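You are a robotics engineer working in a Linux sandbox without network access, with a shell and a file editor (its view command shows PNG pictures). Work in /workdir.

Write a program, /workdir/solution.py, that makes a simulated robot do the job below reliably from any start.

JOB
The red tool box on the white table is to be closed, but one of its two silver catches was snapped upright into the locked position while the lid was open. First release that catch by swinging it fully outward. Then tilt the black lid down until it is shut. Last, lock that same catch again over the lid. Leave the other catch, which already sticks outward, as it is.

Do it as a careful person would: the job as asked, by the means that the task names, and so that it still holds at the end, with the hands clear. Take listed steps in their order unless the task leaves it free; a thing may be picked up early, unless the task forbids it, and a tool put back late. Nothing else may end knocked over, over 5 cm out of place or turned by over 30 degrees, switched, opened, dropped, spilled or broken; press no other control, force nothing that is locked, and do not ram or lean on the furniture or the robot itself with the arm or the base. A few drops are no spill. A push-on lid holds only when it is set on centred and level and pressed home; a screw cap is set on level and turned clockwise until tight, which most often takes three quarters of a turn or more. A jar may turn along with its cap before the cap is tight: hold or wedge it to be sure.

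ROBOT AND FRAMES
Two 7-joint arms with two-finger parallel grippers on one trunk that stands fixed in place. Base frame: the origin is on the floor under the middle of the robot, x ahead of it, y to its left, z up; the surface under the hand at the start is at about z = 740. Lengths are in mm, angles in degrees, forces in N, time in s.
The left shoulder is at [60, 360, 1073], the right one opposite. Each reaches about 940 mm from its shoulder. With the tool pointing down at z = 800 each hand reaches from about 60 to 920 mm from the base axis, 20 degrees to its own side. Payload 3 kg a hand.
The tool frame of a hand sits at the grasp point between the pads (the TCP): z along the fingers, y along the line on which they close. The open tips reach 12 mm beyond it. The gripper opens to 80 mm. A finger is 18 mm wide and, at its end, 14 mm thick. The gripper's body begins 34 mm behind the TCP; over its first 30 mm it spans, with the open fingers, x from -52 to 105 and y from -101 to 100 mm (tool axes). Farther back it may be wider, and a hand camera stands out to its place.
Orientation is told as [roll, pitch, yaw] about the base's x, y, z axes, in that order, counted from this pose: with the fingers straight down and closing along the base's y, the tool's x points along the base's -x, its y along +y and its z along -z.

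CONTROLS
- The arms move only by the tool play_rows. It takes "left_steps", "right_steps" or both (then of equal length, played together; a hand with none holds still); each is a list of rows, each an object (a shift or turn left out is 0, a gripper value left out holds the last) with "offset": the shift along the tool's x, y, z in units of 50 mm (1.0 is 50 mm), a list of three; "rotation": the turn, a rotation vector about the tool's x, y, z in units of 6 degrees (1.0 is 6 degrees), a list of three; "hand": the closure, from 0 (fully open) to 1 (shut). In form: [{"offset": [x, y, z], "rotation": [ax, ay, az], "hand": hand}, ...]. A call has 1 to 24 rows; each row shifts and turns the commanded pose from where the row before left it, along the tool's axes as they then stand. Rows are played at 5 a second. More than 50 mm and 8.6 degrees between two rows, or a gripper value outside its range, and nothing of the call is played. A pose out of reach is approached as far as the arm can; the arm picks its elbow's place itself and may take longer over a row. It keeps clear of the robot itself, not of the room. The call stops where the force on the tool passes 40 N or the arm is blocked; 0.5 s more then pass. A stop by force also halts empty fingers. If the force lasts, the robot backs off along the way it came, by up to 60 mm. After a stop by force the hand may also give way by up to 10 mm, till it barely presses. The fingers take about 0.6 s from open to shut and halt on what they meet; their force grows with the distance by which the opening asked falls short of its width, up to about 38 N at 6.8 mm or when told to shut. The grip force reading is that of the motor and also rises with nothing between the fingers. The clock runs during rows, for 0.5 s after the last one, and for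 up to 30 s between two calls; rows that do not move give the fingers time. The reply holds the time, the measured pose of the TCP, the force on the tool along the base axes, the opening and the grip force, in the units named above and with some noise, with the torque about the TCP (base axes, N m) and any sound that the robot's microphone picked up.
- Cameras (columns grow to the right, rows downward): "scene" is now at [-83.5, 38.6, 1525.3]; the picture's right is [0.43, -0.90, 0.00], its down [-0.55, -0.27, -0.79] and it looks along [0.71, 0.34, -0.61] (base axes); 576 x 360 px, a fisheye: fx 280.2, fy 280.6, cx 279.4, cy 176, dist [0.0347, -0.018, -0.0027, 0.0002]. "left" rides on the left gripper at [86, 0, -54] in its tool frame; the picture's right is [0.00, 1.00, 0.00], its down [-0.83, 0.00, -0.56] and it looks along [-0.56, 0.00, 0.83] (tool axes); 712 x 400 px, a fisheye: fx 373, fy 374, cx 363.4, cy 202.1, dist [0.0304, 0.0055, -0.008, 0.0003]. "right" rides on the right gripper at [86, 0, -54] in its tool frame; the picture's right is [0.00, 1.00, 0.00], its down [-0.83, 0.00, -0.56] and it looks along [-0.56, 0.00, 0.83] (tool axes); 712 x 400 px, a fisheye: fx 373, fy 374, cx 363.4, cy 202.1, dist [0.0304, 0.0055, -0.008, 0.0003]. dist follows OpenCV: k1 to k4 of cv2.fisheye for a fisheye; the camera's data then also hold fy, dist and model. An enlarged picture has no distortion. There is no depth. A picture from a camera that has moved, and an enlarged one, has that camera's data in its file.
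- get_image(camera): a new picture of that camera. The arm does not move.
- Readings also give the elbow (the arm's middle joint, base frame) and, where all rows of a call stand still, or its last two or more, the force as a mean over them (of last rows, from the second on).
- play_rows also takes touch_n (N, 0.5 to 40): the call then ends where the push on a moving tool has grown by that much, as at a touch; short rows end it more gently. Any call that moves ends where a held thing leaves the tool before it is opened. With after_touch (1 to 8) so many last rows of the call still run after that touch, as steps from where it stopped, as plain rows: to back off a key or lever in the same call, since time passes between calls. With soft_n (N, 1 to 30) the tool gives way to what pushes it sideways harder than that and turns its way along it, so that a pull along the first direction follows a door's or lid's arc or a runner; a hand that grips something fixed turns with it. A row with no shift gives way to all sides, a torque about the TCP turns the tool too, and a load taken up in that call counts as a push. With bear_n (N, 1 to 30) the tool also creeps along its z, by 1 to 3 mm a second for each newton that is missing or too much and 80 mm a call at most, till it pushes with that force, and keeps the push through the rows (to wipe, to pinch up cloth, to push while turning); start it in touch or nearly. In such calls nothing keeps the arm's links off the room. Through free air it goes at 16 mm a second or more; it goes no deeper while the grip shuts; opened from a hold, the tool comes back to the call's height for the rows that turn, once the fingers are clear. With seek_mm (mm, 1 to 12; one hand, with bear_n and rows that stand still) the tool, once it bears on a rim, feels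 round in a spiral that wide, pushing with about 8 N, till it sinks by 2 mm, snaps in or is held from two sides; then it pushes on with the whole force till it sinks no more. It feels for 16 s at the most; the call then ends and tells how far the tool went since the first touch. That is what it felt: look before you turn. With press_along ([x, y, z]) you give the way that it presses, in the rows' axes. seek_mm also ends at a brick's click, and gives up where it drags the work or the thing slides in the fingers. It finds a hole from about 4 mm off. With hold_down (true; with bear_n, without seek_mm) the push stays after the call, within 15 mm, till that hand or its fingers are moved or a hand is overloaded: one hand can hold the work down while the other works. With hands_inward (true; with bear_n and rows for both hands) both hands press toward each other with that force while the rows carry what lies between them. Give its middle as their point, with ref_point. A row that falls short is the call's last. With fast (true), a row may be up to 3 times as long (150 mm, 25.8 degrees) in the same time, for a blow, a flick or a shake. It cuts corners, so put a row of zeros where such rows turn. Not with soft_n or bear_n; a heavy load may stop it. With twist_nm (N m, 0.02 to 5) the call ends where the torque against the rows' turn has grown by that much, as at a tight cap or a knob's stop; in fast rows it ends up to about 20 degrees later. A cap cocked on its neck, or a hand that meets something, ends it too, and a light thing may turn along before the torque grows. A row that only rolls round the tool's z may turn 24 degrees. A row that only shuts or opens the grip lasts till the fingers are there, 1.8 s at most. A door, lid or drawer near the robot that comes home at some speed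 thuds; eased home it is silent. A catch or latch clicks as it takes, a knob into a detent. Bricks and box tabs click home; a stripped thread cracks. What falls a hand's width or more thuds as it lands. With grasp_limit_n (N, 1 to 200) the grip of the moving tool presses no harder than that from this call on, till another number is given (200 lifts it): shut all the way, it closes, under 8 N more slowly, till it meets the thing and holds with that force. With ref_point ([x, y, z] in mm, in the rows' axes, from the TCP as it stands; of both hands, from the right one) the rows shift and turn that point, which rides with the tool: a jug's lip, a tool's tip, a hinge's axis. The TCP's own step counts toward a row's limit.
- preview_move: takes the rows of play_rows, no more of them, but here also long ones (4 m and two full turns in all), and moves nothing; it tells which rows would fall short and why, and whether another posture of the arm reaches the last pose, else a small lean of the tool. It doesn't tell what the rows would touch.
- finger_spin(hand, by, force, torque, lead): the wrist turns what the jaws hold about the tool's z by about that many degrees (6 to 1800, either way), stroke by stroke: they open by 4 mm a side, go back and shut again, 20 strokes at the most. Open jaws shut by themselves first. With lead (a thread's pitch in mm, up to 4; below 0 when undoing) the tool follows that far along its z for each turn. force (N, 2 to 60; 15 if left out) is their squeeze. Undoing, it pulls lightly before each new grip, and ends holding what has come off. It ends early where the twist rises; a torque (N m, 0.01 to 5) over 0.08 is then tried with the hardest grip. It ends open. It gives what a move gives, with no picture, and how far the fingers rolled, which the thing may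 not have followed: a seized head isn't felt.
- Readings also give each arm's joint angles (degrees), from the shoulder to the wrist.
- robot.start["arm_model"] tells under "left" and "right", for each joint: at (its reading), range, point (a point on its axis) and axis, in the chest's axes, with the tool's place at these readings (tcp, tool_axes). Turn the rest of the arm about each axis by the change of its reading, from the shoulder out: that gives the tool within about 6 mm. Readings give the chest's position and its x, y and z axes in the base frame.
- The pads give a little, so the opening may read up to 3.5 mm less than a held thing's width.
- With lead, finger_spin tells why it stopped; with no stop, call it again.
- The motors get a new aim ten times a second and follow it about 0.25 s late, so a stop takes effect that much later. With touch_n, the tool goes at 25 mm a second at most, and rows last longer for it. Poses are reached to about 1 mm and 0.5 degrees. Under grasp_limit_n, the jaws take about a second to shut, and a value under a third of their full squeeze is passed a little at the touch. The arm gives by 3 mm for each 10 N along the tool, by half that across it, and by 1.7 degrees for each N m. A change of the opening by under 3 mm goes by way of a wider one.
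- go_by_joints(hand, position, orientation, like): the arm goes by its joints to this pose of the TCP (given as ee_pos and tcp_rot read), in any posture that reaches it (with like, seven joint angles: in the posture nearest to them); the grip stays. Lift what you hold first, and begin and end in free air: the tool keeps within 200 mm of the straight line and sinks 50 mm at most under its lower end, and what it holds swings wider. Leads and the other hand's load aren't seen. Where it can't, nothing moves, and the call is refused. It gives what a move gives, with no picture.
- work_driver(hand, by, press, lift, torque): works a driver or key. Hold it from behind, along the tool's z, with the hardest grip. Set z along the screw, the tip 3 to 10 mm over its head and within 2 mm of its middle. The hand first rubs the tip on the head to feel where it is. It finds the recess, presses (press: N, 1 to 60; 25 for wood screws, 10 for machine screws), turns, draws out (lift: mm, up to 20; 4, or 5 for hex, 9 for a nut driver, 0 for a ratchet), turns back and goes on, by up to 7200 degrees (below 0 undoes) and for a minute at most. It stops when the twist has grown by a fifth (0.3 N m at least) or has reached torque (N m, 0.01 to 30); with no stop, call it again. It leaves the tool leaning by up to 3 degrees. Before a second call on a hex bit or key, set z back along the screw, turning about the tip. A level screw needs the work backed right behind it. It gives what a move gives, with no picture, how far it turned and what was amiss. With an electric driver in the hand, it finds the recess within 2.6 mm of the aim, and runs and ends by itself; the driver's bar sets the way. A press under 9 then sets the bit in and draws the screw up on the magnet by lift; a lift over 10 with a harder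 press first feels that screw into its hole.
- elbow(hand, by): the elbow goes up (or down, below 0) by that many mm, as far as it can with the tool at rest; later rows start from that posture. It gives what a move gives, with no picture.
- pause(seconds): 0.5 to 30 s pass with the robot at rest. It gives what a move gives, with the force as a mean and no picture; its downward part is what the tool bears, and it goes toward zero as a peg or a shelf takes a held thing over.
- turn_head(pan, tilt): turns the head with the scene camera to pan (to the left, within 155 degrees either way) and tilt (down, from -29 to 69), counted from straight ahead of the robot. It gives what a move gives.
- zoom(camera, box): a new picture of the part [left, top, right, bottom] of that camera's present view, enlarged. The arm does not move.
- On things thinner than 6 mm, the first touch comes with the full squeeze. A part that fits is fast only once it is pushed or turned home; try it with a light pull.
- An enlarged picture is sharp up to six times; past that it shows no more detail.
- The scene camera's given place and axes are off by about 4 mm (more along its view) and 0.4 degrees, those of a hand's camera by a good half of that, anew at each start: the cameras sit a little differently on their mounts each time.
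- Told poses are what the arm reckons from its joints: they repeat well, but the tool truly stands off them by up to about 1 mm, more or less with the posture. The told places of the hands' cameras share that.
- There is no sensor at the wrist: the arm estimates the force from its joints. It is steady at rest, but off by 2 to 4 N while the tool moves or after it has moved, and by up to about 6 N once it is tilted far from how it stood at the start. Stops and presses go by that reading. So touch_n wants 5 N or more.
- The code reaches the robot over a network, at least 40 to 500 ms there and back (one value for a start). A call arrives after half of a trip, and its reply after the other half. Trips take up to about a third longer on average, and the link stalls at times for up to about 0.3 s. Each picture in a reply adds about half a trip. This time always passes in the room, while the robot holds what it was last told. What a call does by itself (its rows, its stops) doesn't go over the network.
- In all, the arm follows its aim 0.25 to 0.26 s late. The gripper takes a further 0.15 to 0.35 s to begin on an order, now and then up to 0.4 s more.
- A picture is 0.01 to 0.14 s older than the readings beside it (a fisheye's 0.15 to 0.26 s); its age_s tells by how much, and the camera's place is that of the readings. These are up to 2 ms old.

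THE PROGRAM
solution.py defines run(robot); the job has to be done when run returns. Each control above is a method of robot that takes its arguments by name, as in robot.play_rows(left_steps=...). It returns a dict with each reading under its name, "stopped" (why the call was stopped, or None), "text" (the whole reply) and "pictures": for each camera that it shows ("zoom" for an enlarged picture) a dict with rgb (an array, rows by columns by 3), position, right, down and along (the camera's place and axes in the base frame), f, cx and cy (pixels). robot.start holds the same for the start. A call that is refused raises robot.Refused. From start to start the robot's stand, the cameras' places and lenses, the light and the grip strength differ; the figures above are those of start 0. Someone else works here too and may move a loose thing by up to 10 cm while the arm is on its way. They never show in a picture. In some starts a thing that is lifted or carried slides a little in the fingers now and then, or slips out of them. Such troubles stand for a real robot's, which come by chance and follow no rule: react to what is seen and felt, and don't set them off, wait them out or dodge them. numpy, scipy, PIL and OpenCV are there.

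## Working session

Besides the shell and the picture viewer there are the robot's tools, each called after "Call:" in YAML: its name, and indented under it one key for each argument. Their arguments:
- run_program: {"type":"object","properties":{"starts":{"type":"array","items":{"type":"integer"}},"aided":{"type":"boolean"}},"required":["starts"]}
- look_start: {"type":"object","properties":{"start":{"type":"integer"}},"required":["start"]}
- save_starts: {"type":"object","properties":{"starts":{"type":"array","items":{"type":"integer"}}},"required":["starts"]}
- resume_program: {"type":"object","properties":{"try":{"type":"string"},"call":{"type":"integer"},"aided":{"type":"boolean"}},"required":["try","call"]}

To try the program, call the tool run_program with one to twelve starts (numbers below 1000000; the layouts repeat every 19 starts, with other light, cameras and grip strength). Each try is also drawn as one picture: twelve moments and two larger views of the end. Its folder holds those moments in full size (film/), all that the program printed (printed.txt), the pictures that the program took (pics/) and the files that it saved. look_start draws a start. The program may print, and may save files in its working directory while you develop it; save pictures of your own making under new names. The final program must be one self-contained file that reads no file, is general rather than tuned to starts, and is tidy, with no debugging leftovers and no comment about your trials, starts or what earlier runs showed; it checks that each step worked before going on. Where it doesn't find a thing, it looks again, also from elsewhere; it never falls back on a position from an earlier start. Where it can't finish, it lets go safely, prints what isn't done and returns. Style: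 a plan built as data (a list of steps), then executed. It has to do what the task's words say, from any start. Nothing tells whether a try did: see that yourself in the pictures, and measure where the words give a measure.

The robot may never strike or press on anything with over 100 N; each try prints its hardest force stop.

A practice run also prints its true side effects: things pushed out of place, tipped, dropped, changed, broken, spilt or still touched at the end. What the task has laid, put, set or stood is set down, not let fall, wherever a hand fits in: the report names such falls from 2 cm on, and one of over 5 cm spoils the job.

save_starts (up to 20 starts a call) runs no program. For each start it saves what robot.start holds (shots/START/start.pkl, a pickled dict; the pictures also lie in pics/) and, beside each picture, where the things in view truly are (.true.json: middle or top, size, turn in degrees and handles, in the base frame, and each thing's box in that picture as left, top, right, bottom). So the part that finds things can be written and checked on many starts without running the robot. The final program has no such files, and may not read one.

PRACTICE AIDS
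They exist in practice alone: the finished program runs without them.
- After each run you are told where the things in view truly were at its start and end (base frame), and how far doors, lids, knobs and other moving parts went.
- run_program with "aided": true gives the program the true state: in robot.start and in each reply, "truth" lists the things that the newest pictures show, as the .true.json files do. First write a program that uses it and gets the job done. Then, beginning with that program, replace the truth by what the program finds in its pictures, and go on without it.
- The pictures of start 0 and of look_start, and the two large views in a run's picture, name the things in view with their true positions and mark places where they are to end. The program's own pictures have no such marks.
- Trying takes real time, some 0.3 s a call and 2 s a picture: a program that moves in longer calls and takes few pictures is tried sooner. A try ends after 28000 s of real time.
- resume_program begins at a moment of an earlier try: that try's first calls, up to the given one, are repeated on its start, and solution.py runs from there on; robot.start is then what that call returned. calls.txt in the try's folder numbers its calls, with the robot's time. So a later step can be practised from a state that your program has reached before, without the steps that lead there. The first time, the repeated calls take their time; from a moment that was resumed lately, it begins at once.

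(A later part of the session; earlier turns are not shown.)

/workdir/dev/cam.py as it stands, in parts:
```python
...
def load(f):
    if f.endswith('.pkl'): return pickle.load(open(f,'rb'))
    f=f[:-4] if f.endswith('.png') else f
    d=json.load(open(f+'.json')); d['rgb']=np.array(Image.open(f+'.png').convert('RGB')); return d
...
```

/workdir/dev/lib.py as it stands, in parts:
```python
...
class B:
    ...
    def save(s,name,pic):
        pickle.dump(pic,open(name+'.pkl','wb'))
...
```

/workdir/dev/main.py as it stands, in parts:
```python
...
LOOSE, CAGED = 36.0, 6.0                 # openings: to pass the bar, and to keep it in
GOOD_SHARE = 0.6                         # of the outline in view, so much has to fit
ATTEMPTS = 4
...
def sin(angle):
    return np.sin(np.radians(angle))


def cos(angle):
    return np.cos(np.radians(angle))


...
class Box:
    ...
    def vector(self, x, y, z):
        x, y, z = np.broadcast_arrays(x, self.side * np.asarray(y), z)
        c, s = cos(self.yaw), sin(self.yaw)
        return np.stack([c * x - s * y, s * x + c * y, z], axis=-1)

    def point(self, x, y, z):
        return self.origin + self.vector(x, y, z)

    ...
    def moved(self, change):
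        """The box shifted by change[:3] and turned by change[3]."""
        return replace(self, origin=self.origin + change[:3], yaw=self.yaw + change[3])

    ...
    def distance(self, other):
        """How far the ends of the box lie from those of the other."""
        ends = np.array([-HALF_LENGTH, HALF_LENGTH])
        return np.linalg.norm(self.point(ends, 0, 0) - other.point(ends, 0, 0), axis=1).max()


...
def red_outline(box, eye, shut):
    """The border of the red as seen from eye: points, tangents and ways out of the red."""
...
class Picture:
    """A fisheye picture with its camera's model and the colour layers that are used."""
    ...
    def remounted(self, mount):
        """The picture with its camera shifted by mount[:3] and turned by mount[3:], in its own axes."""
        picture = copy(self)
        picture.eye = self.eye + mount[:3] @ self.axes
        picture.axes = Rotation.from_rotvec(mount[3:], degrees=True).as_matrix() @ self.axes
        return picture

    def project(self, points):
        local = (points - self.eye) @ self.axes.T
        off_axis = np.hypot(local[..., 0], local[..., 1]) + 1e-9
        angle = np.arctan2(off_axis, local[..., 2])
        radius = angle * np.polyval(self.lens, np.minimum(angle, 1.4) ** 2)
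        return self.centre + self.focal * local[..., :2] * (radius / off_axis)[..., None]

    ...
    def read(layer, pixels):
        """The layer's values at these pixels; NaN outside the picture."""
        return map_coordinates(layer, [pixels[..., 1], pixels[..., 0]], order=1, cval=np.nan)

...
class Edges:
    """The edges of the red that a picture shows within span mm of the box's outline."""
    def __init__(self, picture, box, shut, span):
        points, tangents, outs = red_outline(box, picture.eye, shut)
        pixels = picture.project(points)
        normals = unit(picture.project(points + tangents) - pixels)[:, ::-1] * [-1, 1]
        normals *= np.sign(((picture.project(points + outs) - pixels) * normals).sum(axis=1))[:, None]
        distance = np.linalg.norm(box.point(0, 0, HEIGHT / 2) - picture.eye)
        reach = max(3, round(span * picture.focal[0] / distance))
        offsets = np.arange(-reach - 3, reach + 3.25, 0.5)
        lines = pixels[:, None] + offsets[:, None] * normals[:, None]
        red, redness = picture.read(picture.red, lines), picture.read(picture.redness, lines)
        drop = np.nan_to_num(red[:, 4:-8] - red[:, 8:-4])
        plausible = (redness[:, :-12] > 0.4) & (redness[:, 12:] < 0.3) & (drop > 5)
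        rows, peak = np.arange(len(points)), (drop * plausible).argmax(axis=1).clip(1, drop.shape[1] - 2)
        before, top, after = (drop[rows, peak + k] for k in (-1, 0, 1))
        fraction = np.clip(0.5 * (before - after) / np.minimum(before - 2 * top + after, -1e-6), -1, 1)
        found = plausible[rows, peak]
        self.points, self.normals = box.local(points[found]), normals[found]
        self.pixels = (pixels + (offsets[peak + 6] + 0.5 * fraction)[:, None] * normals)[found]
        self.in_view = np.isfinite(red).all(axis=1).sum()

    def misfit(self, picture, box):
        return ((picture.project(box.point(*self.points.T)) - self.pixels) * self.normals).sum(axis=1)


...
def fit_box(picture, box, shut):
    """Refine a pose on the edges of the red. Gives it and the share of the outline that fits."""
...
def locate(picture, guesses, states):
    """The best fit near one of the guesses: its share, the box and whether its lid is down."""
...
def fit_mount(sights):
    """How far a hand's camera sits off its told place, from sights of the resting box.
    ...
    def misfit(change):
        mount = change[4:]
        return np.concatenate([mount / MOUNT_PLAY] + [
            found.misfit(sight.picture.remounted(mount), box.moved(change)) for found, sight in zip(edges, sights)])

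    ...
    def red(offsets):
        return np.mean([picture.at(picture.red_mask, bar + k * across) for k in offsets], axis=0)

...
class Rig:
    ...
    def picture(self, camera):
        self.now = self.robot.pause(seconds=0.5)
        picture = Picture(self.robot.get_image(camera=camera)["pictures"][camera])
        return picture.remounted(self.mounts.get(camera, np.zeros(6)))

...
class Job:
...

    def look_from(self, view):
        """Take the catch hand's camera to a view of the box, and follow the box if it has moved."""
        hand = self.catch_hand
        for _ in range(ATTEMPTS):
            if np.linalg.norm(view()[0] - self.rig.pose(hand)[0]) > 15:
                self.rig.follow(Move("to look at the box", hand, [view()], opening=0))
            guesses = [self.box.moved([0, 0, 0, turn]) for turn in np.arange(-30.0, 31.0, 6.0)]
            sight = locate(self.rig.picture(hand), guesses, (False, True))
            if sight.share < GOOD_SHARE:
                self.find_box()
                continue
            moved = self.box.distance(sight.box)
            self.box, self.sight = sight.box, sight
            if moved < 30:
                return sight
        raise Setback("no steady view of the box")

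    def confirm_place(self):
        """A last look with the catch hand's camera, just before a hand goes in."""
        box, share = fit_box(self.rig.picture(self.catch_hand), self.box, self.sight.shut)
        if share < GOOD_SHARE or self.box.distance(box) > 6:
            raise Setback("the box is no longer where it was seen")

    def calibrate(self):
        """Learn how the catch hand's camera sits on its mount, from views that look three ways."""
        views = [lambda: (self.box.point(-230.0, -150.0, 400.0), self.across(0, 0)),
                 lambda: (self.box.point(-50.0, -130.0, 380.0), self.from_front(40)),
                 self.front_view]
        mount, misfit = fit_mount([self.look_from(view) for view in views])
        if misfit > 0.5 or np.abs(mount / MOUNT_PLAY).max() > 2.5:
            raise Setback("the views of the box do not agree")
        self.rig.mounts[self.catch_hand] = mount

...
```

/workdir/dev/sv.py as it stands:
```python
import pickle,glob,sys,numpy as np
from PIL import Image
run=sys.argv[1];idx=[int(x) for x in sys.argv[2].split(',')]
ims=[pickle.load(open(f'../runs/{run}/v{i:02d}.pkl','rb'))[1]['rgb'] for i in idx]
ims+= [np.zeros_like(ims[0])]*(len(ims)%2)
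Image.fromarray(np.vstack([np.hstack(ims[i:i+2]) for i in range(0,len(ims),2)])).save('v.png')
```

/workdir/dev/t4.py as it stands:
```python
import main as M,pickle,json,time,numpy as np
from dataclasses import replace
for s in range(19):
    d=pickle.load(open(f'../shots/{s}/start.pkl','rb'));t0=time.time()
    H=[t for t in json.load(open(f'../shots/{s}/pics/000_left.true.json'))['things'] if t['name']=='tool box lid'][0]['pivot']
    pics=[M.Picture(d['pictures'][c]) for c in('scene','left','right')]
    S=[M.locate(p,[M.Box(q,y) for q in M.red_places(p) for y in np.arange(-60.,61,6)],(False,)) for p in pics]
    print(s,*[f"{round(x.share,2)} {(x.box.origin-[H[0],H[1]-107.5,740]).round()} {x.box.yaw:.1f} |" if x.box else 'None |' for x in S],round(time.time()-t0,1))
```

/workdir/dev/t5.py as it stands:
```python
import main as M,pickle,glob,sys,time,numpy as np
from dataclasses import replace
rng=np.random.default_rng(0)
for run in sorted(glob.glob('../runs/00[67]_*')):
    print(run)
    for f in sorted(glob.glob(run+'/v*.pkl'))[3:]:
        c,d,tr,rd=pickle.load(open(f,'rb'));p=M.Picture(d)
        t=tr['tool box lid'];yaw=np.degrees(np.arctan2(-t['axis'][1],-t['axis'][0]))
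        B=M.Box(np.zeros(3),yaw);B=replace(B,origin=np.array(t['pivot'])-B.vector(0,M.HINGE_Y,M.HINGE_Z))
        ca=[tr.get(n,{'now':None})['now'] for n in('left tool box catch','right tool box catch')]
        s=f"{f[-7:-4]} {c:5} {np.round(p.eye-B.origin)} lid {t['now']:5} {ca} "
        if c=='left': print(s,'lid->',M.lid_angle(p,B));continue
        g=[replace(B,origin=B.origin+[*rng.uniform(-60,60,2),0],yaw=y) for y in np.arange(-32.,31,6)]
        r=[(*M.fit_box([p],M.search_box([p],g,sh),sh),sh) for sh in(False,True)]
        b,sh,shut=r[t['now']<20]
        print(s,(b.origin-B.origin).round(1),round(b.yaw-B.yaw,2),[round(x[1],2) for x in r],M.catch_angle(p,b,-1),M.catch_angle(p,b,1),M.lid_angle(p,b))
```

```bash
cd /workdir; head -32 runs/008_start3/log.txt | cut -c1-150; grep -h mount runs/008_*/log.txt; cd dev; python sv.py 008_start3 4,5,6,9
```

```text
        picture 1 scene
        picture 2 left
        picture 3 right
        fit [ -80.   -0. 1520.] open [758.4 -47.9 737.1] -0.26 1.0
        fit [ 473.  140. 1262.] open [759.5 -78.3 730.4] 0.11 0.52
        fit [ 331. -307. 1361.] open [745.1 -51.2 742.3] 0.14 0.7
 10.6 to look at the box     [527.6, -196.1, 1137.8] F [-0.5, 1.4, -1.1] w 0.0   [0.0, 105.0, '-'] ([750.0, -53.0, 801.0], 0.0, 0)
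        picture 4 right
        fit [ 442. -196. 1193.] open [742.8 -50.9 744.3] 0.28 0.59
        fit [ 442. -196. 1193.] shut [751.5 -26.8 758.5] 8.93 0.22
        picture 5 scene
        picture 6 left
        picture 7 right
        fit [ -80.   -0. 1520.] open [757.2 -47.8 738.1] -0.2 1.0
        fit [ -80.   -0. 1520.] shut [757.2 -46.6 738.4] 0.29 0.62
        fit [ 473.  140. 1262.] open [759.8 -78.4 730.2] 0.14 0.5
        fit [ 473.  140. 1262.] shut [757.4 -73.2 753.8] 0.01 0.38
        fit [ 442. -196. 1193.] open [742.9 -50.9 744.3] 0.27 0.59
        fit [ 442. -196. 1193.] shut [761.   -9.7 740. ] 12.0 0.0
        picture 8 right
        fit [ 442. -196. 1193.] open [742.7 -51.  744.4] 0.27 0.59
        fit [ 442. -196. 1193.] shut [751.9 -25.9 743.9] 8.66 0.21
        picture 9 scene
        picture 10 left
        picture 11 right
        fit [ -80.   -0. 1520.] open [757.8 -47.9 737.3] -0.19 1.0
        fit [ -80.   -0. 1520.] shut [757.6 -46.4 737.7] 0.39 0.62
        fit [ 473.  140. 1262.] open [760.2 -78.5 730.1] 0.14 0.51
        fit [ 473.  140. 1262.] shut [757.1 -72.5 757.1] 0.01 0.37
        fit [ 442. -196. 1193.] open [742.7 -51.  744.4] 0.3 0.59
        fit [ 442. -196. 1193.] shut [751.5 -26.8 751.6] 8.92 0.2
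        picture 12 right
        mount [-1.87  0.72 -0.12 -0.12  0.16  0.16] 0.22
        mount [-0.97  0.93  0.79  0.25  0.21 -0.15] 0.23
        mount [ 1.06 -2.15 -6.75  0.09 -0.16  0.03] 0.28
        mount [ 1.21  2.93  6.16  0.04  0.1  -0.18] 0.22Traceback (most recent call last):
  File "/workdir/dev/sv.py", line 6, in <module>
    Image.fromarray(np.vstack([np.hstack(ims[i:i+2]) for i in range(0,len(ims),2)])).save('v.png')
                               ~~~~~~~~~^^^^^^^^^^^^
    return _nx.concatenate(arrs, 1, dtype=dtype, casting=casting)
           ~~~~~~~~~~~~~~~^^^^^^^^^^^^^^^^^^^^^^^^^^^^^^^^^^^^^^^
ValueError: all the input array dimensions except for the concatenation axis must match exactly, but along dimension 0, the array at index 0 has size 400 and the array at index 1 has size 360
```

View /workdir/dev/v.png

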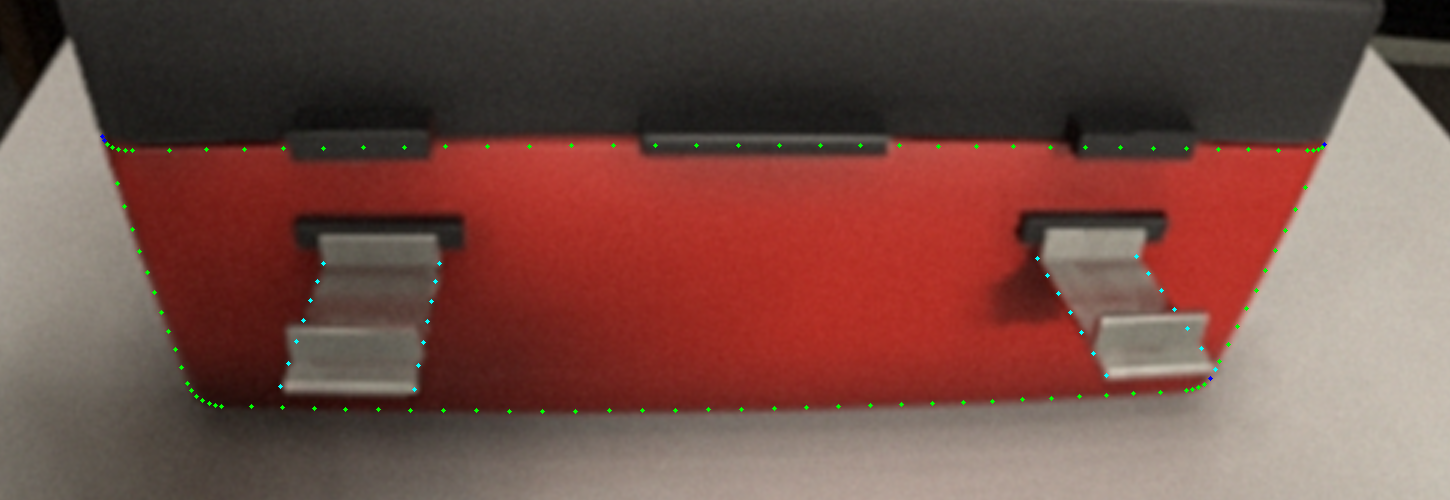

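```bash
cd /workdir; grep -B1 -A1 -E "mount|close to" runs/008_start3/log.txt | cut -c1-150|head -20; grep -E "picture|fit" runs/008_start20/log.txt | head -34; cd dev
cat > ov.py <<'EOF'
import main as M,numpy as np,cv2,pickle,sys
from dataclasses import replace
from PIL import Image
def truth(tr):
    t=tr['tool box lid'];yaw=np.degrees(np.arctan2(-t['axis'][1],-t['axis'][0]))
    B=M.Box(np.zeros(3),yaw);return replace(B,origin=np.array(t['pivot'])-B.vector(0,M.HINGE_Y,M.HINGE_Z))
def overlay(d,b,shut,S=1,mount=np.zeros(6)):
    p=M.Picture(d).remounted(mount);im=cv2.resize(d['rgb'],None,fx=S,fy=S,interpolation=cv2.INTER_CUBIC)
    def dot(u,c): cv2.circle(im,(int(round((u[0]+.5)*S-.5)),int(round((u[1]+.5)*S-.5))),1 if S<3 else 2,c,-1)
    b,sh=M.fit_box(p,b,shut);print(b.origin.round(1),round(b.yaw,2),round(sh,2))
    P,T,D=M.red_outline(b,p.eye,shut);E=M.Edges(p,b,shut,4)
    for u in p.project(P): dot(u,(0,0,255))
    for u,m in zip(p.project(b.point(*E.points.T)),E.misfit(p,b)): dot(u,(0,255,0) if abs(m)<1.5 else (255,255,0))
    return im
if __name__=='__main__':
    run=sys.argv[1];ims=[];B=None
    for i in sys.argv[2].split(','):
        c,d,tr,rd=pickle.load(open(f'../runs/{run}/v{int(i):02d}.pkl','rb'))
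        if 'tool box lid' in tr: B=truth(tr);shut=tr['tool box lid']['now']<20
        ims.append(overlay(d,B,shut))
    ims+= [np.zeros_like(ims[0])]*(len(ims)%2)
    Image.fromarray(np.vstack([np.hstack(ims[i:i+2]) for i in range(0,len(ims),2)])).save('v.png')
EOF
python ov.py 008_start20 4,5,6,9
```

```text
        fit [ 700. -401. 1057.] shut [748.2 -53.8 748. ] 0.36 0.55
        mount [ 1.21  2.93  6.16  0.04  0.1  -0.18] 0.22
        picture 15 right
--
        catch -1 1.5
 54.5 close to the catch     [588.7, -134.5, 947.0] F [-1.0, 2.6, -1.1] w 0.0   [0.0, 105.0, 80.0] ([750.0, -53.0, 801.0], 0.0, 0)
        picture 17 right
--
        catch -1 2.5
 69.1 close to the catch     [587.9, -132.3, 947.3] F [0.0, 0.4, -1.0] w 0.0   [0.0, 105.0, 80.0] ([750.0, -53.0, 801.0], 0.0, 0)
        picture 19 right
--
        catch -1 2.0
 83.9 close to the catch     [588.0, -132.7, 946.4] F [0.0, 2.1, -0.3] w 0.0   [0.0, 105.0, 80.0] ([750.0, -53.0, 801.0], 0.0, 0)
        picture 21 right
--
        catch -1 2.5
 98.7 close to the catch     [587.8, -131.3, 947.7] F [1.1, 1.8, -1.7] w 0.0   [0.0, 105.0, 80.0] ([750.0, -53.0, 801.0], 0.0, 0)
        picture 23 right
        picture 1 scene
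        picture 2 left
        picture 3 right
        fit [ -79.    0. 1521.] open [7.526e+02 4.000e-01 7.398e+02] 0.17 1.0
        fit [ 418.  137. 1300.] open [752.8  -5.7 736.3] 0.33 0.56
        fit [ 473. -281. 1352.] open [755.8  -5.1 734.3] -0.07 0.93
        picture 4 right
        fit [ 438. -151. 1195.] open [755.1  -4.5 735.5] -0.1 0.68
        fit [ 438. -151. 1195.] shut [762.   14.2 726.6] 5.9 0.17
        picture 5 right
        fit [ 704. -104. 1213.] open [747.2  -3.1 734.2] 0.03 1.0
        fit [ 704. -104. 1213.] shut [867.1 -18.5 735.5] -6.1 0.0
        picture 6 right
        fit [ 698. -358. 1043.] open [747.2   2.  735.7] -0.03 0.99
        fit [ 698. -358. 1043.] shut [747.3   2.  735.3] -0.05 0.59
        picture 7 right
        fit [ 699. -361. 1049.] open [749.8  -2.4 741.2] 0.03 0.99
        fit [ 699. -361. 1049.] shut [749.7  -2.4 741.1] -0.01 0.59
        picture 8 right
        fit [ 699. -361. 1049.] open [749.7  -2.4 741.2] 0.06 0.99
        fit [ 699. -361. 1049.] shut [749.8  -2.4 741.1] 0.04 0.59
        picture 9 right
        fit [ 497.  -82. 1006.] open [749.2  -1.2 740.5] 0.16 0.51
        picture 10 right
        fit [ 702. -360. 1057.] open [749.6  -2.6 741. ] 0.09 0.99
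        fit [ 702. -360. 1057.] shut [749.6  -2.6 740.8] 0.09 0.59
        picture 11 right
        fit [ 497.  -82. 1006.] open [749.1  -1.3 740.7] 0.12 0.53
        picture 12 right
        fit [ 701. -361. 1056.] open [749.6  -2.8 741.3] 0.15 0.99
        fit [ 701. -361. 1056.] shut [749.6  -2.6 740.8] 0.12 0.58
        picture 13 right
        fit [ 498.  -83. 1008.] open [749.   -1.3 741.1] 0.11 0.54
        picture 14 right
[755.1  -4.5 735.5] -0.11 0.7
[747.2  -3.1 734.2] 0.03 1.0
[747.2   2.  735.7] -0.03 0.99
[754.6  -3.3 735.6] -0.02 0.52
```

View /workdir/dev/v.png

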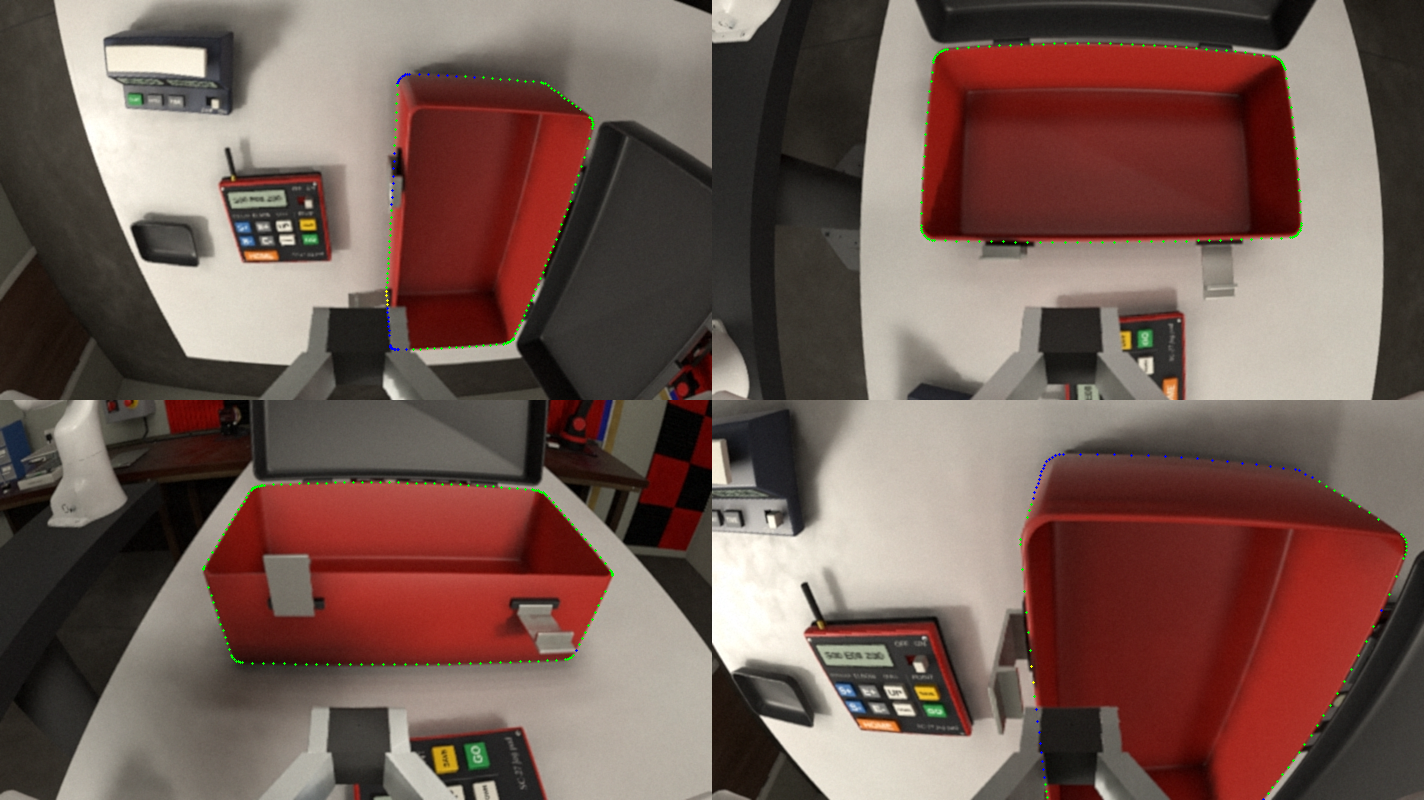

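```bash
cd /workdir/dev; python - <<'EOF'
import main as M,pickle,numpy as np
for run,i in(('008_start20',9),('008_start3',17),('008_start0',9),('008_start2',9)):
    c,d,tr,rd=pickle.load(open(f'../runs/{run}/v{i:02d}.pkl','rb'));p=M.Picture(d)
    print(run,p.redness[45:110:4,400].round(2),p.red[45:110:4,400].round())
EOF
python - <<'EOF'
s=open('/workdir/dev/main.py').read()
a="plausible = (redness[:, :-12] > 0.4) & (redness[:, 12:] < 0.3) & (drop > 5)"
b="plausible = (redness[:, :-12] > 0.2) & (redness[:, 12:] < 0.6 * redness[:, :-12]) & (drop > 4)"
assert a in s
open('/workdir/dev/main.py','w').write(s.replace(a,b))
EOF
python ov.py 008_start3 4,13,14,17; python t4.py | head -8
```

```text
008_start20 [0.11 0.1  0.18 0.28 0.33 0.37 0.41 0.45 0.47 0.5  0.52 0.54 0.55 0.58
 0.6  0.63 0.64] [ 9.  7. 13. 31. 38. 41. 46. 47. 48. 48. 50. 51. 52. 49. 54. 60. 60.]
008_start3 [0.18 0.25 0.28 0.34 0.4  0.4  0.45 0.46 0.53 0.54 0.53 0.61 0.63 0.67
 0.67 0.6  0.57] [ 20.  28.  31.  37.  40.  38.  41.  42.  46.  48.  44.  52.  61.  87.
 104.  54.  49.]
008_start0 [0.21 0.27 0.32 0.37 0.41 0.44 0.48 0.51 0.52 0.54 0.55 0.59 0.61 0.63
 0.65 0.67 0.61] [ 22.  36.  43.  48.  50.  52.  53.  55.  55.  53.  51.  57.  62.  63.
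  94. 114.  65.]
008_start2 [0.22 0.26 0.31 0.38 0.41 0.44 0.49 0.51 0.53 0.56 0.56 0.61 0.61 0.62
 0.63 0.63 0.57] [25. 30. 35. 41. 42. 44. 46. 48. 50. 51. 46. 51. 55. 60. 87. 82. 60.]
[742.4 -51.1 744.5] 0.3 0.79
[748.6 -48.1 747.7] 0.36 0.98
[748.7 -53.9 748.3] 0.53 0.99
[743.  -49.2 744. ] 0.39 0.83
0 1.0 [14.  1. -1.] 0.1 | 0.76 [-3.  1. -1.] -0.2 | 0.86 [2. 3. 2.] -0.2 | 0.7
1 1.0 [  6.   6. -11.] 0.3 | 0.99 [ 3.  1. -2.] 0.0 | 0.95 [ 2. -1. -1.] 0.2 | 0.5
2 1.0 [ 9.  5. -7.] 0.4 | 0.7 [-2.  1. -3.] -0.2 | 0.96 [-5.  3.  0.] 0.1 | 0.7
3 1.0 [7. 4. 0.] -0.3 | 0.5 [  2. -25.  -5.] 0.1 | 0.89 [-9. -1.  4.] 0.2 | 0.7
4 1.0 [ 2.  0. -1.] -0.2 | 0.66 [-5. -0. -2.] 0.1 | 0.95 [-2. -0.  1.] -0.2 | 0.6
5 1.0 [ 1. 11.  3.] 0.4 | 0.43 [  7. -29. -10.] 0.7 | 0.97 [-1.  4.  1.] -0.1 | 0.5
6 1.0 [ 2. -0.  2.] 0.3 | 0.74 [-3.  0.  1.] 0.0 | 0.84 [-4. -2. -3.] 0.0 | 0.8
7 1.0 [-3.  3. 10.] 0.3 | 0.91 [ 2. -3. -5.] -0.3 | 0.78 [ 6.  0. -3.] -0.1 | 0.7
```

View /workdir/dev/v.png

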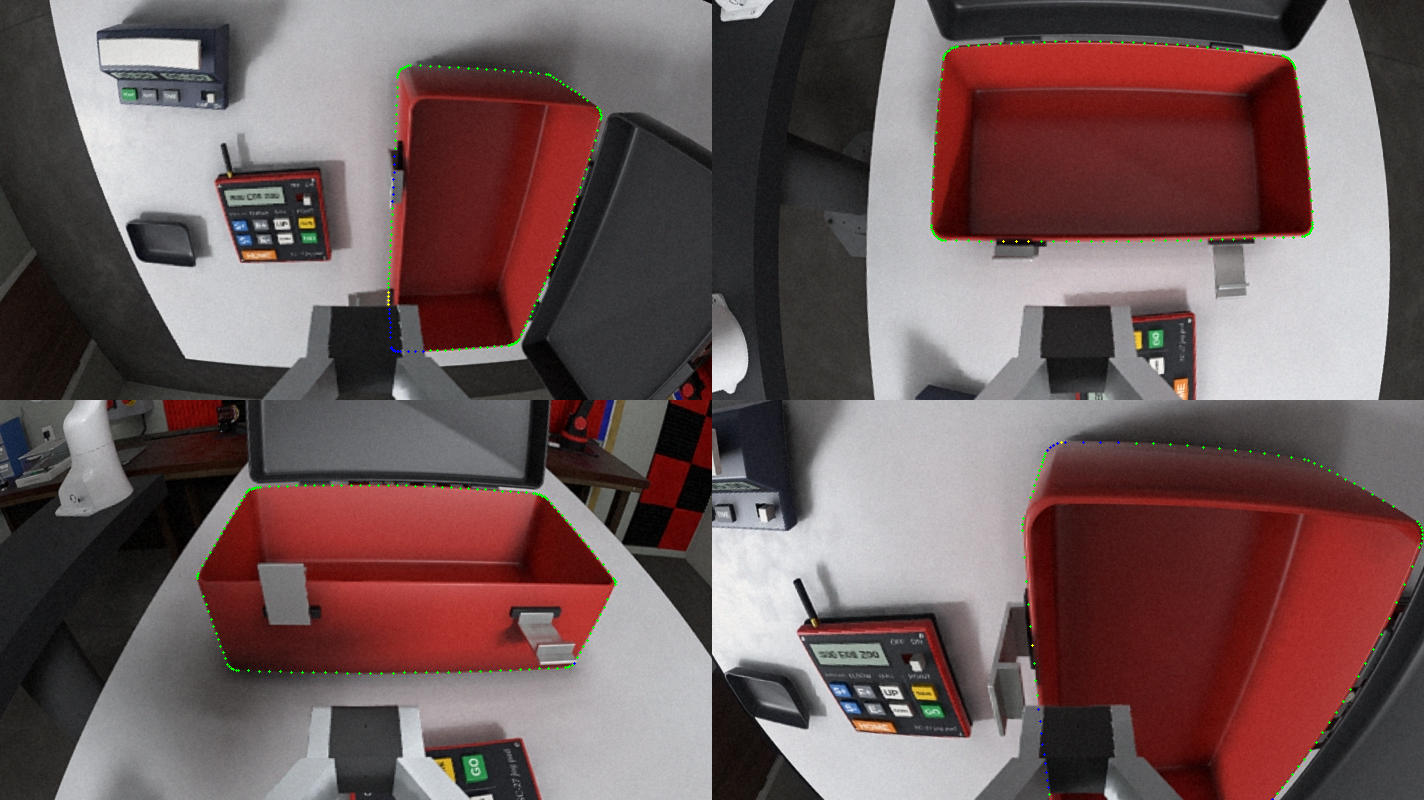

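```bash
cd /workdir/dev; sed -i 's/(redness\[:, :-12\] > 0.2)/(redness[:, :-12] > 0.15)/' main.py; cat > t8.py <<'EOF'
import main as M,pickle,numpy as np,glob
from ov import truth
rng=np.random.default_rng(0)
for run,idx,hv in(('008_start20',(4,5,6),9),('008_start3',(4,13,14),17),('008_start0',(4,5,6),9),('008_start2',(4,5,6),9)):
    D=[pickle.load(open(f'../runs/{run}/v{i:02d}.pkl','rb')) for i in idx+(hv,)];B=truth(D[2][2])
    P=[M.Picture(d[1]) for d in D]
    S=[M.locate(p,[B],(False,)) for p in P[:3]]
    m,r=M.fit_mount(S);print(run,m.round(2),round(r,2),[round(s.share,2) for s in S])
    for p in P:
        b,sh=M.fit_box(p.remounted(m),B,False);print('   ',(b.origin-B.origin).round(1),round(b.yaw,2),round(sh,2))
    p=P[3].remounted(m);worst=0
    for k in range(300):
        a=rng.choice([0,np.pi,rng.uniform(0,7)]);d=rng.uniform(10,100);g=B.moved([d*np.cos(a),d*np.sin(a),0,0])
        b,sh=M.fit_box(p,g,False)
        if g.distance(b)<6: worst=max(worst,sh)
    print('   worst false share',worst)
EOF
python t8.py; python t5.py 2>&1 | grep -E "lid  -0|runs" | cut -c1-170 | head -0
```

```text
008_start20 [ 1.39 -1.49 -6.74  0.07 -0.08  0.1 ] 0.27 [np.float64(0.81), np.float64(1.0), np.float64(1.0)]
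    [-0.9 -1.3  1.2] 0.15 0.81
    [-0.9 -1.2  1. ] 0.14 1.0
    [-0.7 -1.1  0.9] 0.1 1.0
    [-0.6  0.   0.6] 0.1 0.89
   worst false share 0.6739130434782609
008_start3 [ 0.99  2.99  6.26  0.03  0.08 -0.19] 0.22 [np.float64(0.8), np.float64(0.98), np.float64(0.99)]
    [-0.9  0.6  1.3] 0.1 0.8
    [-0.9  0.7  1. ] 0.15 0.98
    [-1.1  0.3  1.5] 0.26 0.99
    [-0.7  2.4  0.8] 0.07 0.95
   worst false share 0.7906976744186046
008_start0 [-1.62  1.17 -0.08 -0.15  0.21  0.2 ] 0.24 [np.float64(0.82), np.float64(0.98), np.float64(1.0)]
    [ 1.5 -0.2  0.5] -0.13 0.82
    [ 1.7  0.1 -0.1] -0.25 1.0
    [ 2.   0.3 -0.2] -0.11 1.0
    [ 1.2  1.2 -0. ] -0.16 0.94
   worst false share 0.7272727272727273
008_start2 [-0.78  1.21  0.83  0.23  0.24 -0.13] 0.23 [np.float64(0.79), np.float64(0.99), np.float64(0.99)]
    [-0.6  0.3  1.2] 0.14 0.79
    [-0.8  0.3  1.1] 0.1 0.99
    [-0.7  0.1  1.3] 0.18 1.0
    [-1.4  1.9  1.3] 0.02 0.94
   worst false share 0.7045454545454546
```

```bash
cd /workdir/dev; cat > t9.py <<'EOF'
import main as M,pickle,numpy as np,glob
from ov import truth
runs=sorted(glob.glob('../runs/00[67]_*'))
def L(run,i):
    d=pickle.load(open(f'{run}/v{i:02d}.pkl','rb'));return M.Picture(d[1]),truth(d[2])
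for run in runs:
    p,B=L(run,6)
    for dx in(50,80,100):
        g=B.moved([dx,0,0,0]);s=M.locate(p,[g.moved([0,0,0,t]) for t in np.arange(-30,31,6)],(False,))
        print(run[-7:],dx,round(s.share,2),s.box and round(g.distance(s.box)),end=' | ')
    print()
for seam in(124,124.5,125,125.5,126):
    M.SEAM=seam;o=[]
    for run in runs:
        k=int('007' in run);p0,B0=L(run,11);b0=M.fit_box(p0,B0,False)[0]
        p,B=L(run,12+k);b,sh=M.fit_box(p,B,True);E=M.Edges(p,b,True,4)
        p2,B2=L(run,14+k);b2,sh2=M.fit_box(p2,B2,True)
        o.append([*((b.origin-B.origin)-(b0.origin-B0.origin)),sh,np.median(np.abs(E.misfit(p,b))),M.fit_box(p,B,False)[1],sh2])
    print(seam,np.mean(o,0).round(2),np.min(o,0).round(2))
EOF
python t9.py
```

```text
_start0 50 0.79 49 | _start0 80 0.85 79 | _start0 100 0.87 99 | 
_start1 50 0.91 48 | _start1 80 0.91 78 | _start1 100 0.9 98 | 
_start2 50 0.79 53 | _start2 80 0.66 80 | _start2 100 0.62 97 | 
_start3 50 0.65 52 | _start3 80 0.0 None | _start3 100 0.64 101 | 
start20 50 0.9 45 | start20 80 0.9 75 | start20 100 0.89 95 | 
start23 50 0.0 None | start23 80 0.88 83 | start23 100 0.85 103 | 
124 [-0.26 -0.12  0.21  0.8   0.35  0.43  0.76] [-0.91 -0.58 -0.16  0.74  0.29  0.43  0.72]
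124.5 [-0.25 -0.02 -0.06  0.82  0.3   0.43  0.77] [-0.88 -0.43 -0.48  0.77  0.25  0.43  0.73]
125 [-0.27  0.1  -0.36  0.83  0.25  0.43  0.8 ] [-0.92 -0.33 -0.78  0.81  0.23  0.43  0.71]
125.5 [-0.29  0.27 -0.73  0.83  0.23  0.43  0.81] [-0.95 -0.12 -1.21  0.81  0.16  0.43  0.72]
126 [-0.31  0.46 -1.17  0.84  0.26  0.43  0.81] [-0.95  0.04 -1.71  0.82  0.14  0.43  0.72]
```

```bash
cd /workdir/dev; python - <<'EOF'
s=open('main.py').read()
def rep(a,b):
    global s
    assert s.count(a)==1,a
    s=s.replace(a,b)
rep('''    def look_from(self, view):''','''    def look(self, states):
        """Seek the box near its last place with the catch hand's camera."""
        guesses = [self.box.moved([0, 0, 0, turn]) for turn in np.arange(-30.0, 31.0, 6.0)]
        return locate(self.rig.picture(self.catch_hand), guesses, states)

    def look_from(self, view):''')
rep('''            guesses = [self.box.moved([0, 0, 0, turn]) for turn in np.arange(-30.0, 31.0, 6.0)]
            sight = locate(self.rig.picture(hand), guesses, (False, True))
''','''            sight = self.look((False, True))
''')
rep('''        box, share = fit_box(self.rig.picture(self.catch_hand), self.box, self.sight.shut)
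        if share < GOOD_SHARE or self.box.distance(box) > 6:''','''        sight = self.look((self.sight.shut,))
        if sight.share < GOOD_SHARE or self.box.distance(sight.box) > 7:''')
rep("self.box.point(-230.0, -150.0, 400.0)","self.box.point(-230.0, -195.0, 400.0)")
rep("GOOD_SHARE = 0.6 ","GOOD_SHARE = 0.55")
open('main.py','w').write(s)
EOF
cd ..; cat dev/main.py dev/log.py > solution.py
```

```text
(no output)
```

Call:
run_program:
  starts: [0,3,20,2]
  aided: true

```text
start 0: the program ran to its end; ended at 116 s after 67 calls; force stops 0; side effects: none; picture: runs/009_start0/film.png
truly, at the start (base frame, mm): left tool box catch middle [688.0, -68.0, 865.0], turned to 0.0 degrees (shut 0.0, open 80.0); tool box lid middle [800.0, 225.0, 959.0], turned to 105.0 degrees (shut 0.0, open 105.0); game clock rocker middle [555.0, -337.0, 800.0], turned to -5.0 degrees (shut -5.0, open 5.0)
truly, at the end (base frame, mm): left tool box catch middle [688.0, -70.0, 865.0], turned to 0.1 degrees (shut 0.0, open 80.0); tool box lid middle [800.0, 45.0, 907.0], turned to -0.0 degrees (shut 0.0, open 105.0); elbow minus button middle [845.0, -243.0, 768.0], slid to -0.0 (shut 0.0, open 2.0); down button middle [843.0, -211.0, 768.0], slid to -0.0 (shut 0.0, open 2.0); save button middle [814.0, -176.0, 768.0], slid to -0.0 (shut 0.0, open 2.0); button pad middle [795.0, -226.0, 753.0], turned 93.0 degrees; go button middle [841.0, -175.0, 768.0], slid to -0.0 (shut 0.0, open 2.0); home button middle [877.0, -257.0, 768.0], slid to -0.0 (shut 0.0, open 2.0); game clock rocker middle [555.0, -337.0, 800.0], turned to -5.0 degrees (shut -5.0, open 5.0); right tool box catch middle [912.0, -92.0, 829.0], turned to 80.0 degrees (shut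 0.0, open 80.0); game clock middle [584.0, -341.0, 766.0], turned 82.0 degrees; piece tray middle [870.0, -435.0, 751.0], turned 86.0 degrees; tool box middle [800.0, 45.0, 801.0], turned 0.0 degrees
truly, parts that move: left tool box catch turns from 0 (shut) to 80 (open) degrees: 0 at the start, 0 to 80 on the way, 0.1 at the end; tool box lid turns from 0 (shut) to 105 (open) degrees: 105 at the start, -0 to 105 on the way, -0 at the end; game clock rocker turns from -5 (shut) to 5 (open) degrees: -5 at the start, -5 to -5 on the way, -5 at the end; game clock power switch slides from 0 (shut) to 12 (open) mm: 12 at the start, 12 to 12 on the way, 12 at the end; game clock time button slides from 0 (shut) to 2 (open) mm: -0 at the start, -0 to -0 on the way, -0 at the end; save button slides from 0 (shut) to 2 (open) mm: -0 at the start, -0 to -0 on the way, -0 at the end; game clock reset button slides from 0 (shut) to 2 (open) mm: -0 at the start, -0 to -0 on the way, -0 at the end; up button slides from 0 (shut) to 2 (open) mm: -0 at the start, -0 to -0 on the way, -0 at the end
Done: find the tool box
Done: calibrate the hand's camera on it
Done: pick out the upright catch
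Done: swing that catch fully outward
Done: tilt the lid down until it is shut
Done: lock that catch over the lid
Done: take the hands clear

start 3: the program ran to its end; ended at 128 s after 67 calls; force stops 0; side effects: none; picture: runs/009_start3/film.png
truly, at the start (base frame, mm): left tool box catch middle [638.0, -168.0, 865.0], turned to 0.0 degrees (shut 0.0, open 80.0); tool box lid middle [750.0, 125.0, 959.0], turned to 105.0 degrees (shut 0.0, open 105.0)
truly, at the end (base frame, mm): left tool box catch middle [638.0, -169.0, 865.0], turned to 0.1 degrees (shut 0.0, open 80.0); tool box lid middle [750.0, -54.0, 907.0], turned to -0.0 degrees (shut 0.0, open 105.0); elbow minus button middle [795.0, -343.0, 768.0], slid to -0.0 (shut 0.0, open 2.0); down button middle [793.0, -311.0, 768.0], slid to -0.0 (shut 0.0, open 2.0); save button middle [764.0, -276.0, 768.0], slid to -0.0 (shut 0.0, open 2.0); button pad middle [745.0, -326.0, 753.0], turned 93.0 degrees; go button middle [791.0, -275.0, 768.0], slid to -0.0 (shut 0.0, open 2.0); home button middle [827.0, -357.0, 768.0], slid to -0.0 (shut 0.0, open 2.0); game clock rocker middle [505.0, -437.0, 800.0], turned to -5.0 degrees (shut -5.0, open 5.0); right tool box catch middle [862.0, -192.0, 829.0], turned to 80.0 degrees (shut 0.0, open 80.0); game clock middle [534.0, -441.0, 766.0], turned 82.0 degrees; piece tray middle [820.0, -535.0, 751.0], turned 86.0 degrees; tool box middle [750.0, -54.0, 801.0], turned 0.0 degrees
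truly, parts that move: left tool box catch turns from 0 (shut) to 80 (open) degrees: 0 at the start, 0 to 80 on the way, 0.1 at the end; tool box lid turns from 0 (shut) to 105 (open) degrees: 105 at the start, -0 to 105 on the way, -0 at the end; game clock rocker turns from -5 (shut) to 5 (open) degrees: -5 at the start, -5 to -5 on the way, -5 at the end; game clock power switch slides from 0 (shut) to 12 (open) mm: 12 at the start, 12 to 12 on the way, 12 at the end; button pad power switch slides from 0 (shut) to 12 (open) mm: 12 at the start, 12 to 12 on the way, 12 at the end; game clock time button slides from 0 (shut) to 2 (open) mm: -0 at the start, -0 to -0 on the way, -0 at the end; save button slides from 0 (shut) to 2 (open) mm: -0 at the start, -0 to -0 on the way, -0 at the end; game clock reset button slides from 0 (shut) to 2 (open) mm: -0 at the start, -0 to -0 on the way, -0 at the end
Done: find the tool box
Done: calibrate the hand's camera on it
Done: pick out the upright catch
Done: swing that catch fully outward
Done: tilt the lid down until it is shut
Done: lock that catch over the lid
Done: take the hands clear

start 20: the program ran to its end; ended at 108 s after 67 calls; force stops 0; side effects: none; picture: runs/009_start20/film.png
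truly, at the start (base frame, mm): left tool box catch middle [638.0, -118.0, 865.0], turned to 0.0 degrees (shut 0.0, open 80.0); tool box lid middle [750.0, 175.0, 959.0], turned to 105.0 degrees (shut 0.0, open 105.0)
truly, at the end (base frame, mm): left tool box catch middle [638.0, -120.0, 865.0], turned to 0.1 degrees (shut 0.0, open 80.0); tool box lid middle [750.0, -5.0, 907.0], turned to -0.0 degrees (shut 0.0, open 105.0); elbow minus button middle [795.0, -293.0, 768.0], slid to -0.0 (shut 0.0, open 2.0); down button middle [793.0, -261.0, 768.0], slid to -0.0 (shut 0.0, open 2.0); save button middle [764.0, -226.0, 768.0], slid to -0.0 (shut 0.0, open 2.0); button pad middle [745.0, -276.0, 753.0], turned 93.0 degrees; go button middle [791.0, -225.0, 768.0], slid to -0.0 (shut 0.0, open 2.0); home button middle [827.0, -307.0, 768.0], slid to -0.0 (shut 0.0, open 2.0); game clock rocker middle [505.0, -387.0, 800.0], turned to -5.0 degrees (shut -5.0, open 5.0); right tool box catch middle [863.0, -142.0, 829.0], turned to 80.0 degrees (shut 0.0, open 80.0); game clock middle [534.0, -391.0, 766.0], turned 82.0 degrees; piece tray middle [820.0, -485.0, 751.0], turned 86.0 degrees; tool box middle [750.0, -4.0, 801.0], turned 0.0 degrees
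truly, parts that move: left tool box catch turns from 0 (shut) to 80 (open) degrees: 0 at the start, 0 to 80 on the way, 0.1 at the end; tool box lid turns from 0 (shut) to 105 (open) degrees: 105 at the start, -0 to 105 on the way, -0 at the end; game clock rocker turns from -5 (shut) to 5 (open) degrees: -5 at the start, -5 to -5 on the way, -5 at the end; game clock power switch slides from 0 (shut) to 12 (open) mm: 12 at the start, 12 to 12 on the way, 12 at the end; game clock time button slides from 0 (shut) to 2 (open) mm: -0 at the start, -0 to -0 on the way, -0 at the end; game clock reset button slides from 0 (shut) to 2 (open) mm: -0 at the start, -0 to -0 on the way, -0 at the end; save button slides from 0 (shut) to 2 (open) mm: -0 at the start, -0 to -0 on the way, -0 at the end; right tool box catch turns from 0 (shut) to 80 (open) degrees: 80 at the start, 80 to 80 on the way, 80 at the end
Done: find the tool box
Done: calibrate the hand's camera on it
Done: pick out the upright catch
Done: swing that catch fully outward
Done: tilt the lid down until it is shut
Done: lock that catch over the lid
Done: take the hands clear

start 2: the program ran to its end; ended at 106 s after 67 calls; force stops 0; side effects: none; picture: runs/009_start2/film.png
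truly, at the start (base frame, mm): left tool box catch middle [588.0, -168.0, 865.0], turned to 0.0 degrees (shut 0.0, open 80.0); tool box lid middle [700.0, 125.0, 959.0], turned to 105.0 degrees (shut 0.0, open 105.0); game clock rocker middle [455.0, -437.0, 800.0], turned to -5.0 degrees (shut -5.0, open 5.0)
truly, at the end (base frame, mm): left tool box catch middle [588.0, -169.0, 865.0], turned to 0.1 degrees (shut 0.0, open 80.0); tool box lid middle [700.0, -54.0, 907.0], turned to -0.0 degrees (shut 0.0, open 105.0); elbow minus button middle [745.0, -343.0, 768.0], slid to -0.0 (shut 0.0, open 2.0); down button middle [743.0, -311.0, 768.0], slid to -0.0 (shut 0.0, open 2.0); save button middle [714.0, -276.0, 768.0], slid to -0.0 (shut 0.0, open 2.0); button pad middle [695.0, -326.0, 753.0], turned 93.0 degrees; go button middle [741.0, -275.0, 768.0], slid to -0.0 (shut 0.0, open 2.0); home button middle [777.0, -357.0, 768.0], slid to -0.0 (shut 0.0, open 2.0); game clock rocker middle [455.0, -437.0, 800.0], turned to -5.0 degrees (shut -5.0, open 5.0); right tool box catch middle [813.0, -192.0, 829.0], turned to 80.0 degrees (shut 0.0, open 80.0); game clock middle [484.0, -441.0, 766.0], turned 82.0 degrees; piece tray middle [770.0, -535.0, 751.0], turned 86.0 degrees; tool box middle [700.0, -54.0, 801.0], turned 0.0 degrees
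truly, parts that move: left tool box catch turns from 0 (shut) to 80 (open) degrees: 0 at the start, 0 to 80 on the way, 0.1 at the end; tool box lid turns from 0 (shut) to 105 (open) degrees: 105 at the start, -0 to 105 on the way, -0 at the end; game clock rocker turns from -5 (shut) to 5 (open) degrees: -5 at the start, -5 to -5 on the way, -5 at the end; game clock power switch slides from 0 (shut) to 12 (open) mm: 12 at the start, 12 to 12 on the way, 12 at the end; button pad power switch slides from 0 (shut) to 12 (open) mm: 12 at the start, 12 to 12 on the way, 12 at the end; game clock time button slides from 0 (shut) to 2 (open) mm: -0 at the start, -0 to -0 on the way, -0 at the end; save button slides from 0 (shut) to 2 (open) mm: -0 at the start, -0 to -0 on the way, -0 at the end; game clock reset button slides from 0 (shut) to 2 (open) mm: -0 at the start, -0 to -0 on the way, -0 at the end
Done: find the tool box
Done: calibrate the hand's camera on it
Done: pick out the upright catch
Done: swing that catch fully outward
Done: tilt the lid down until it is shut
Done: lock that catch over the lid
Done: take the hands clear
```

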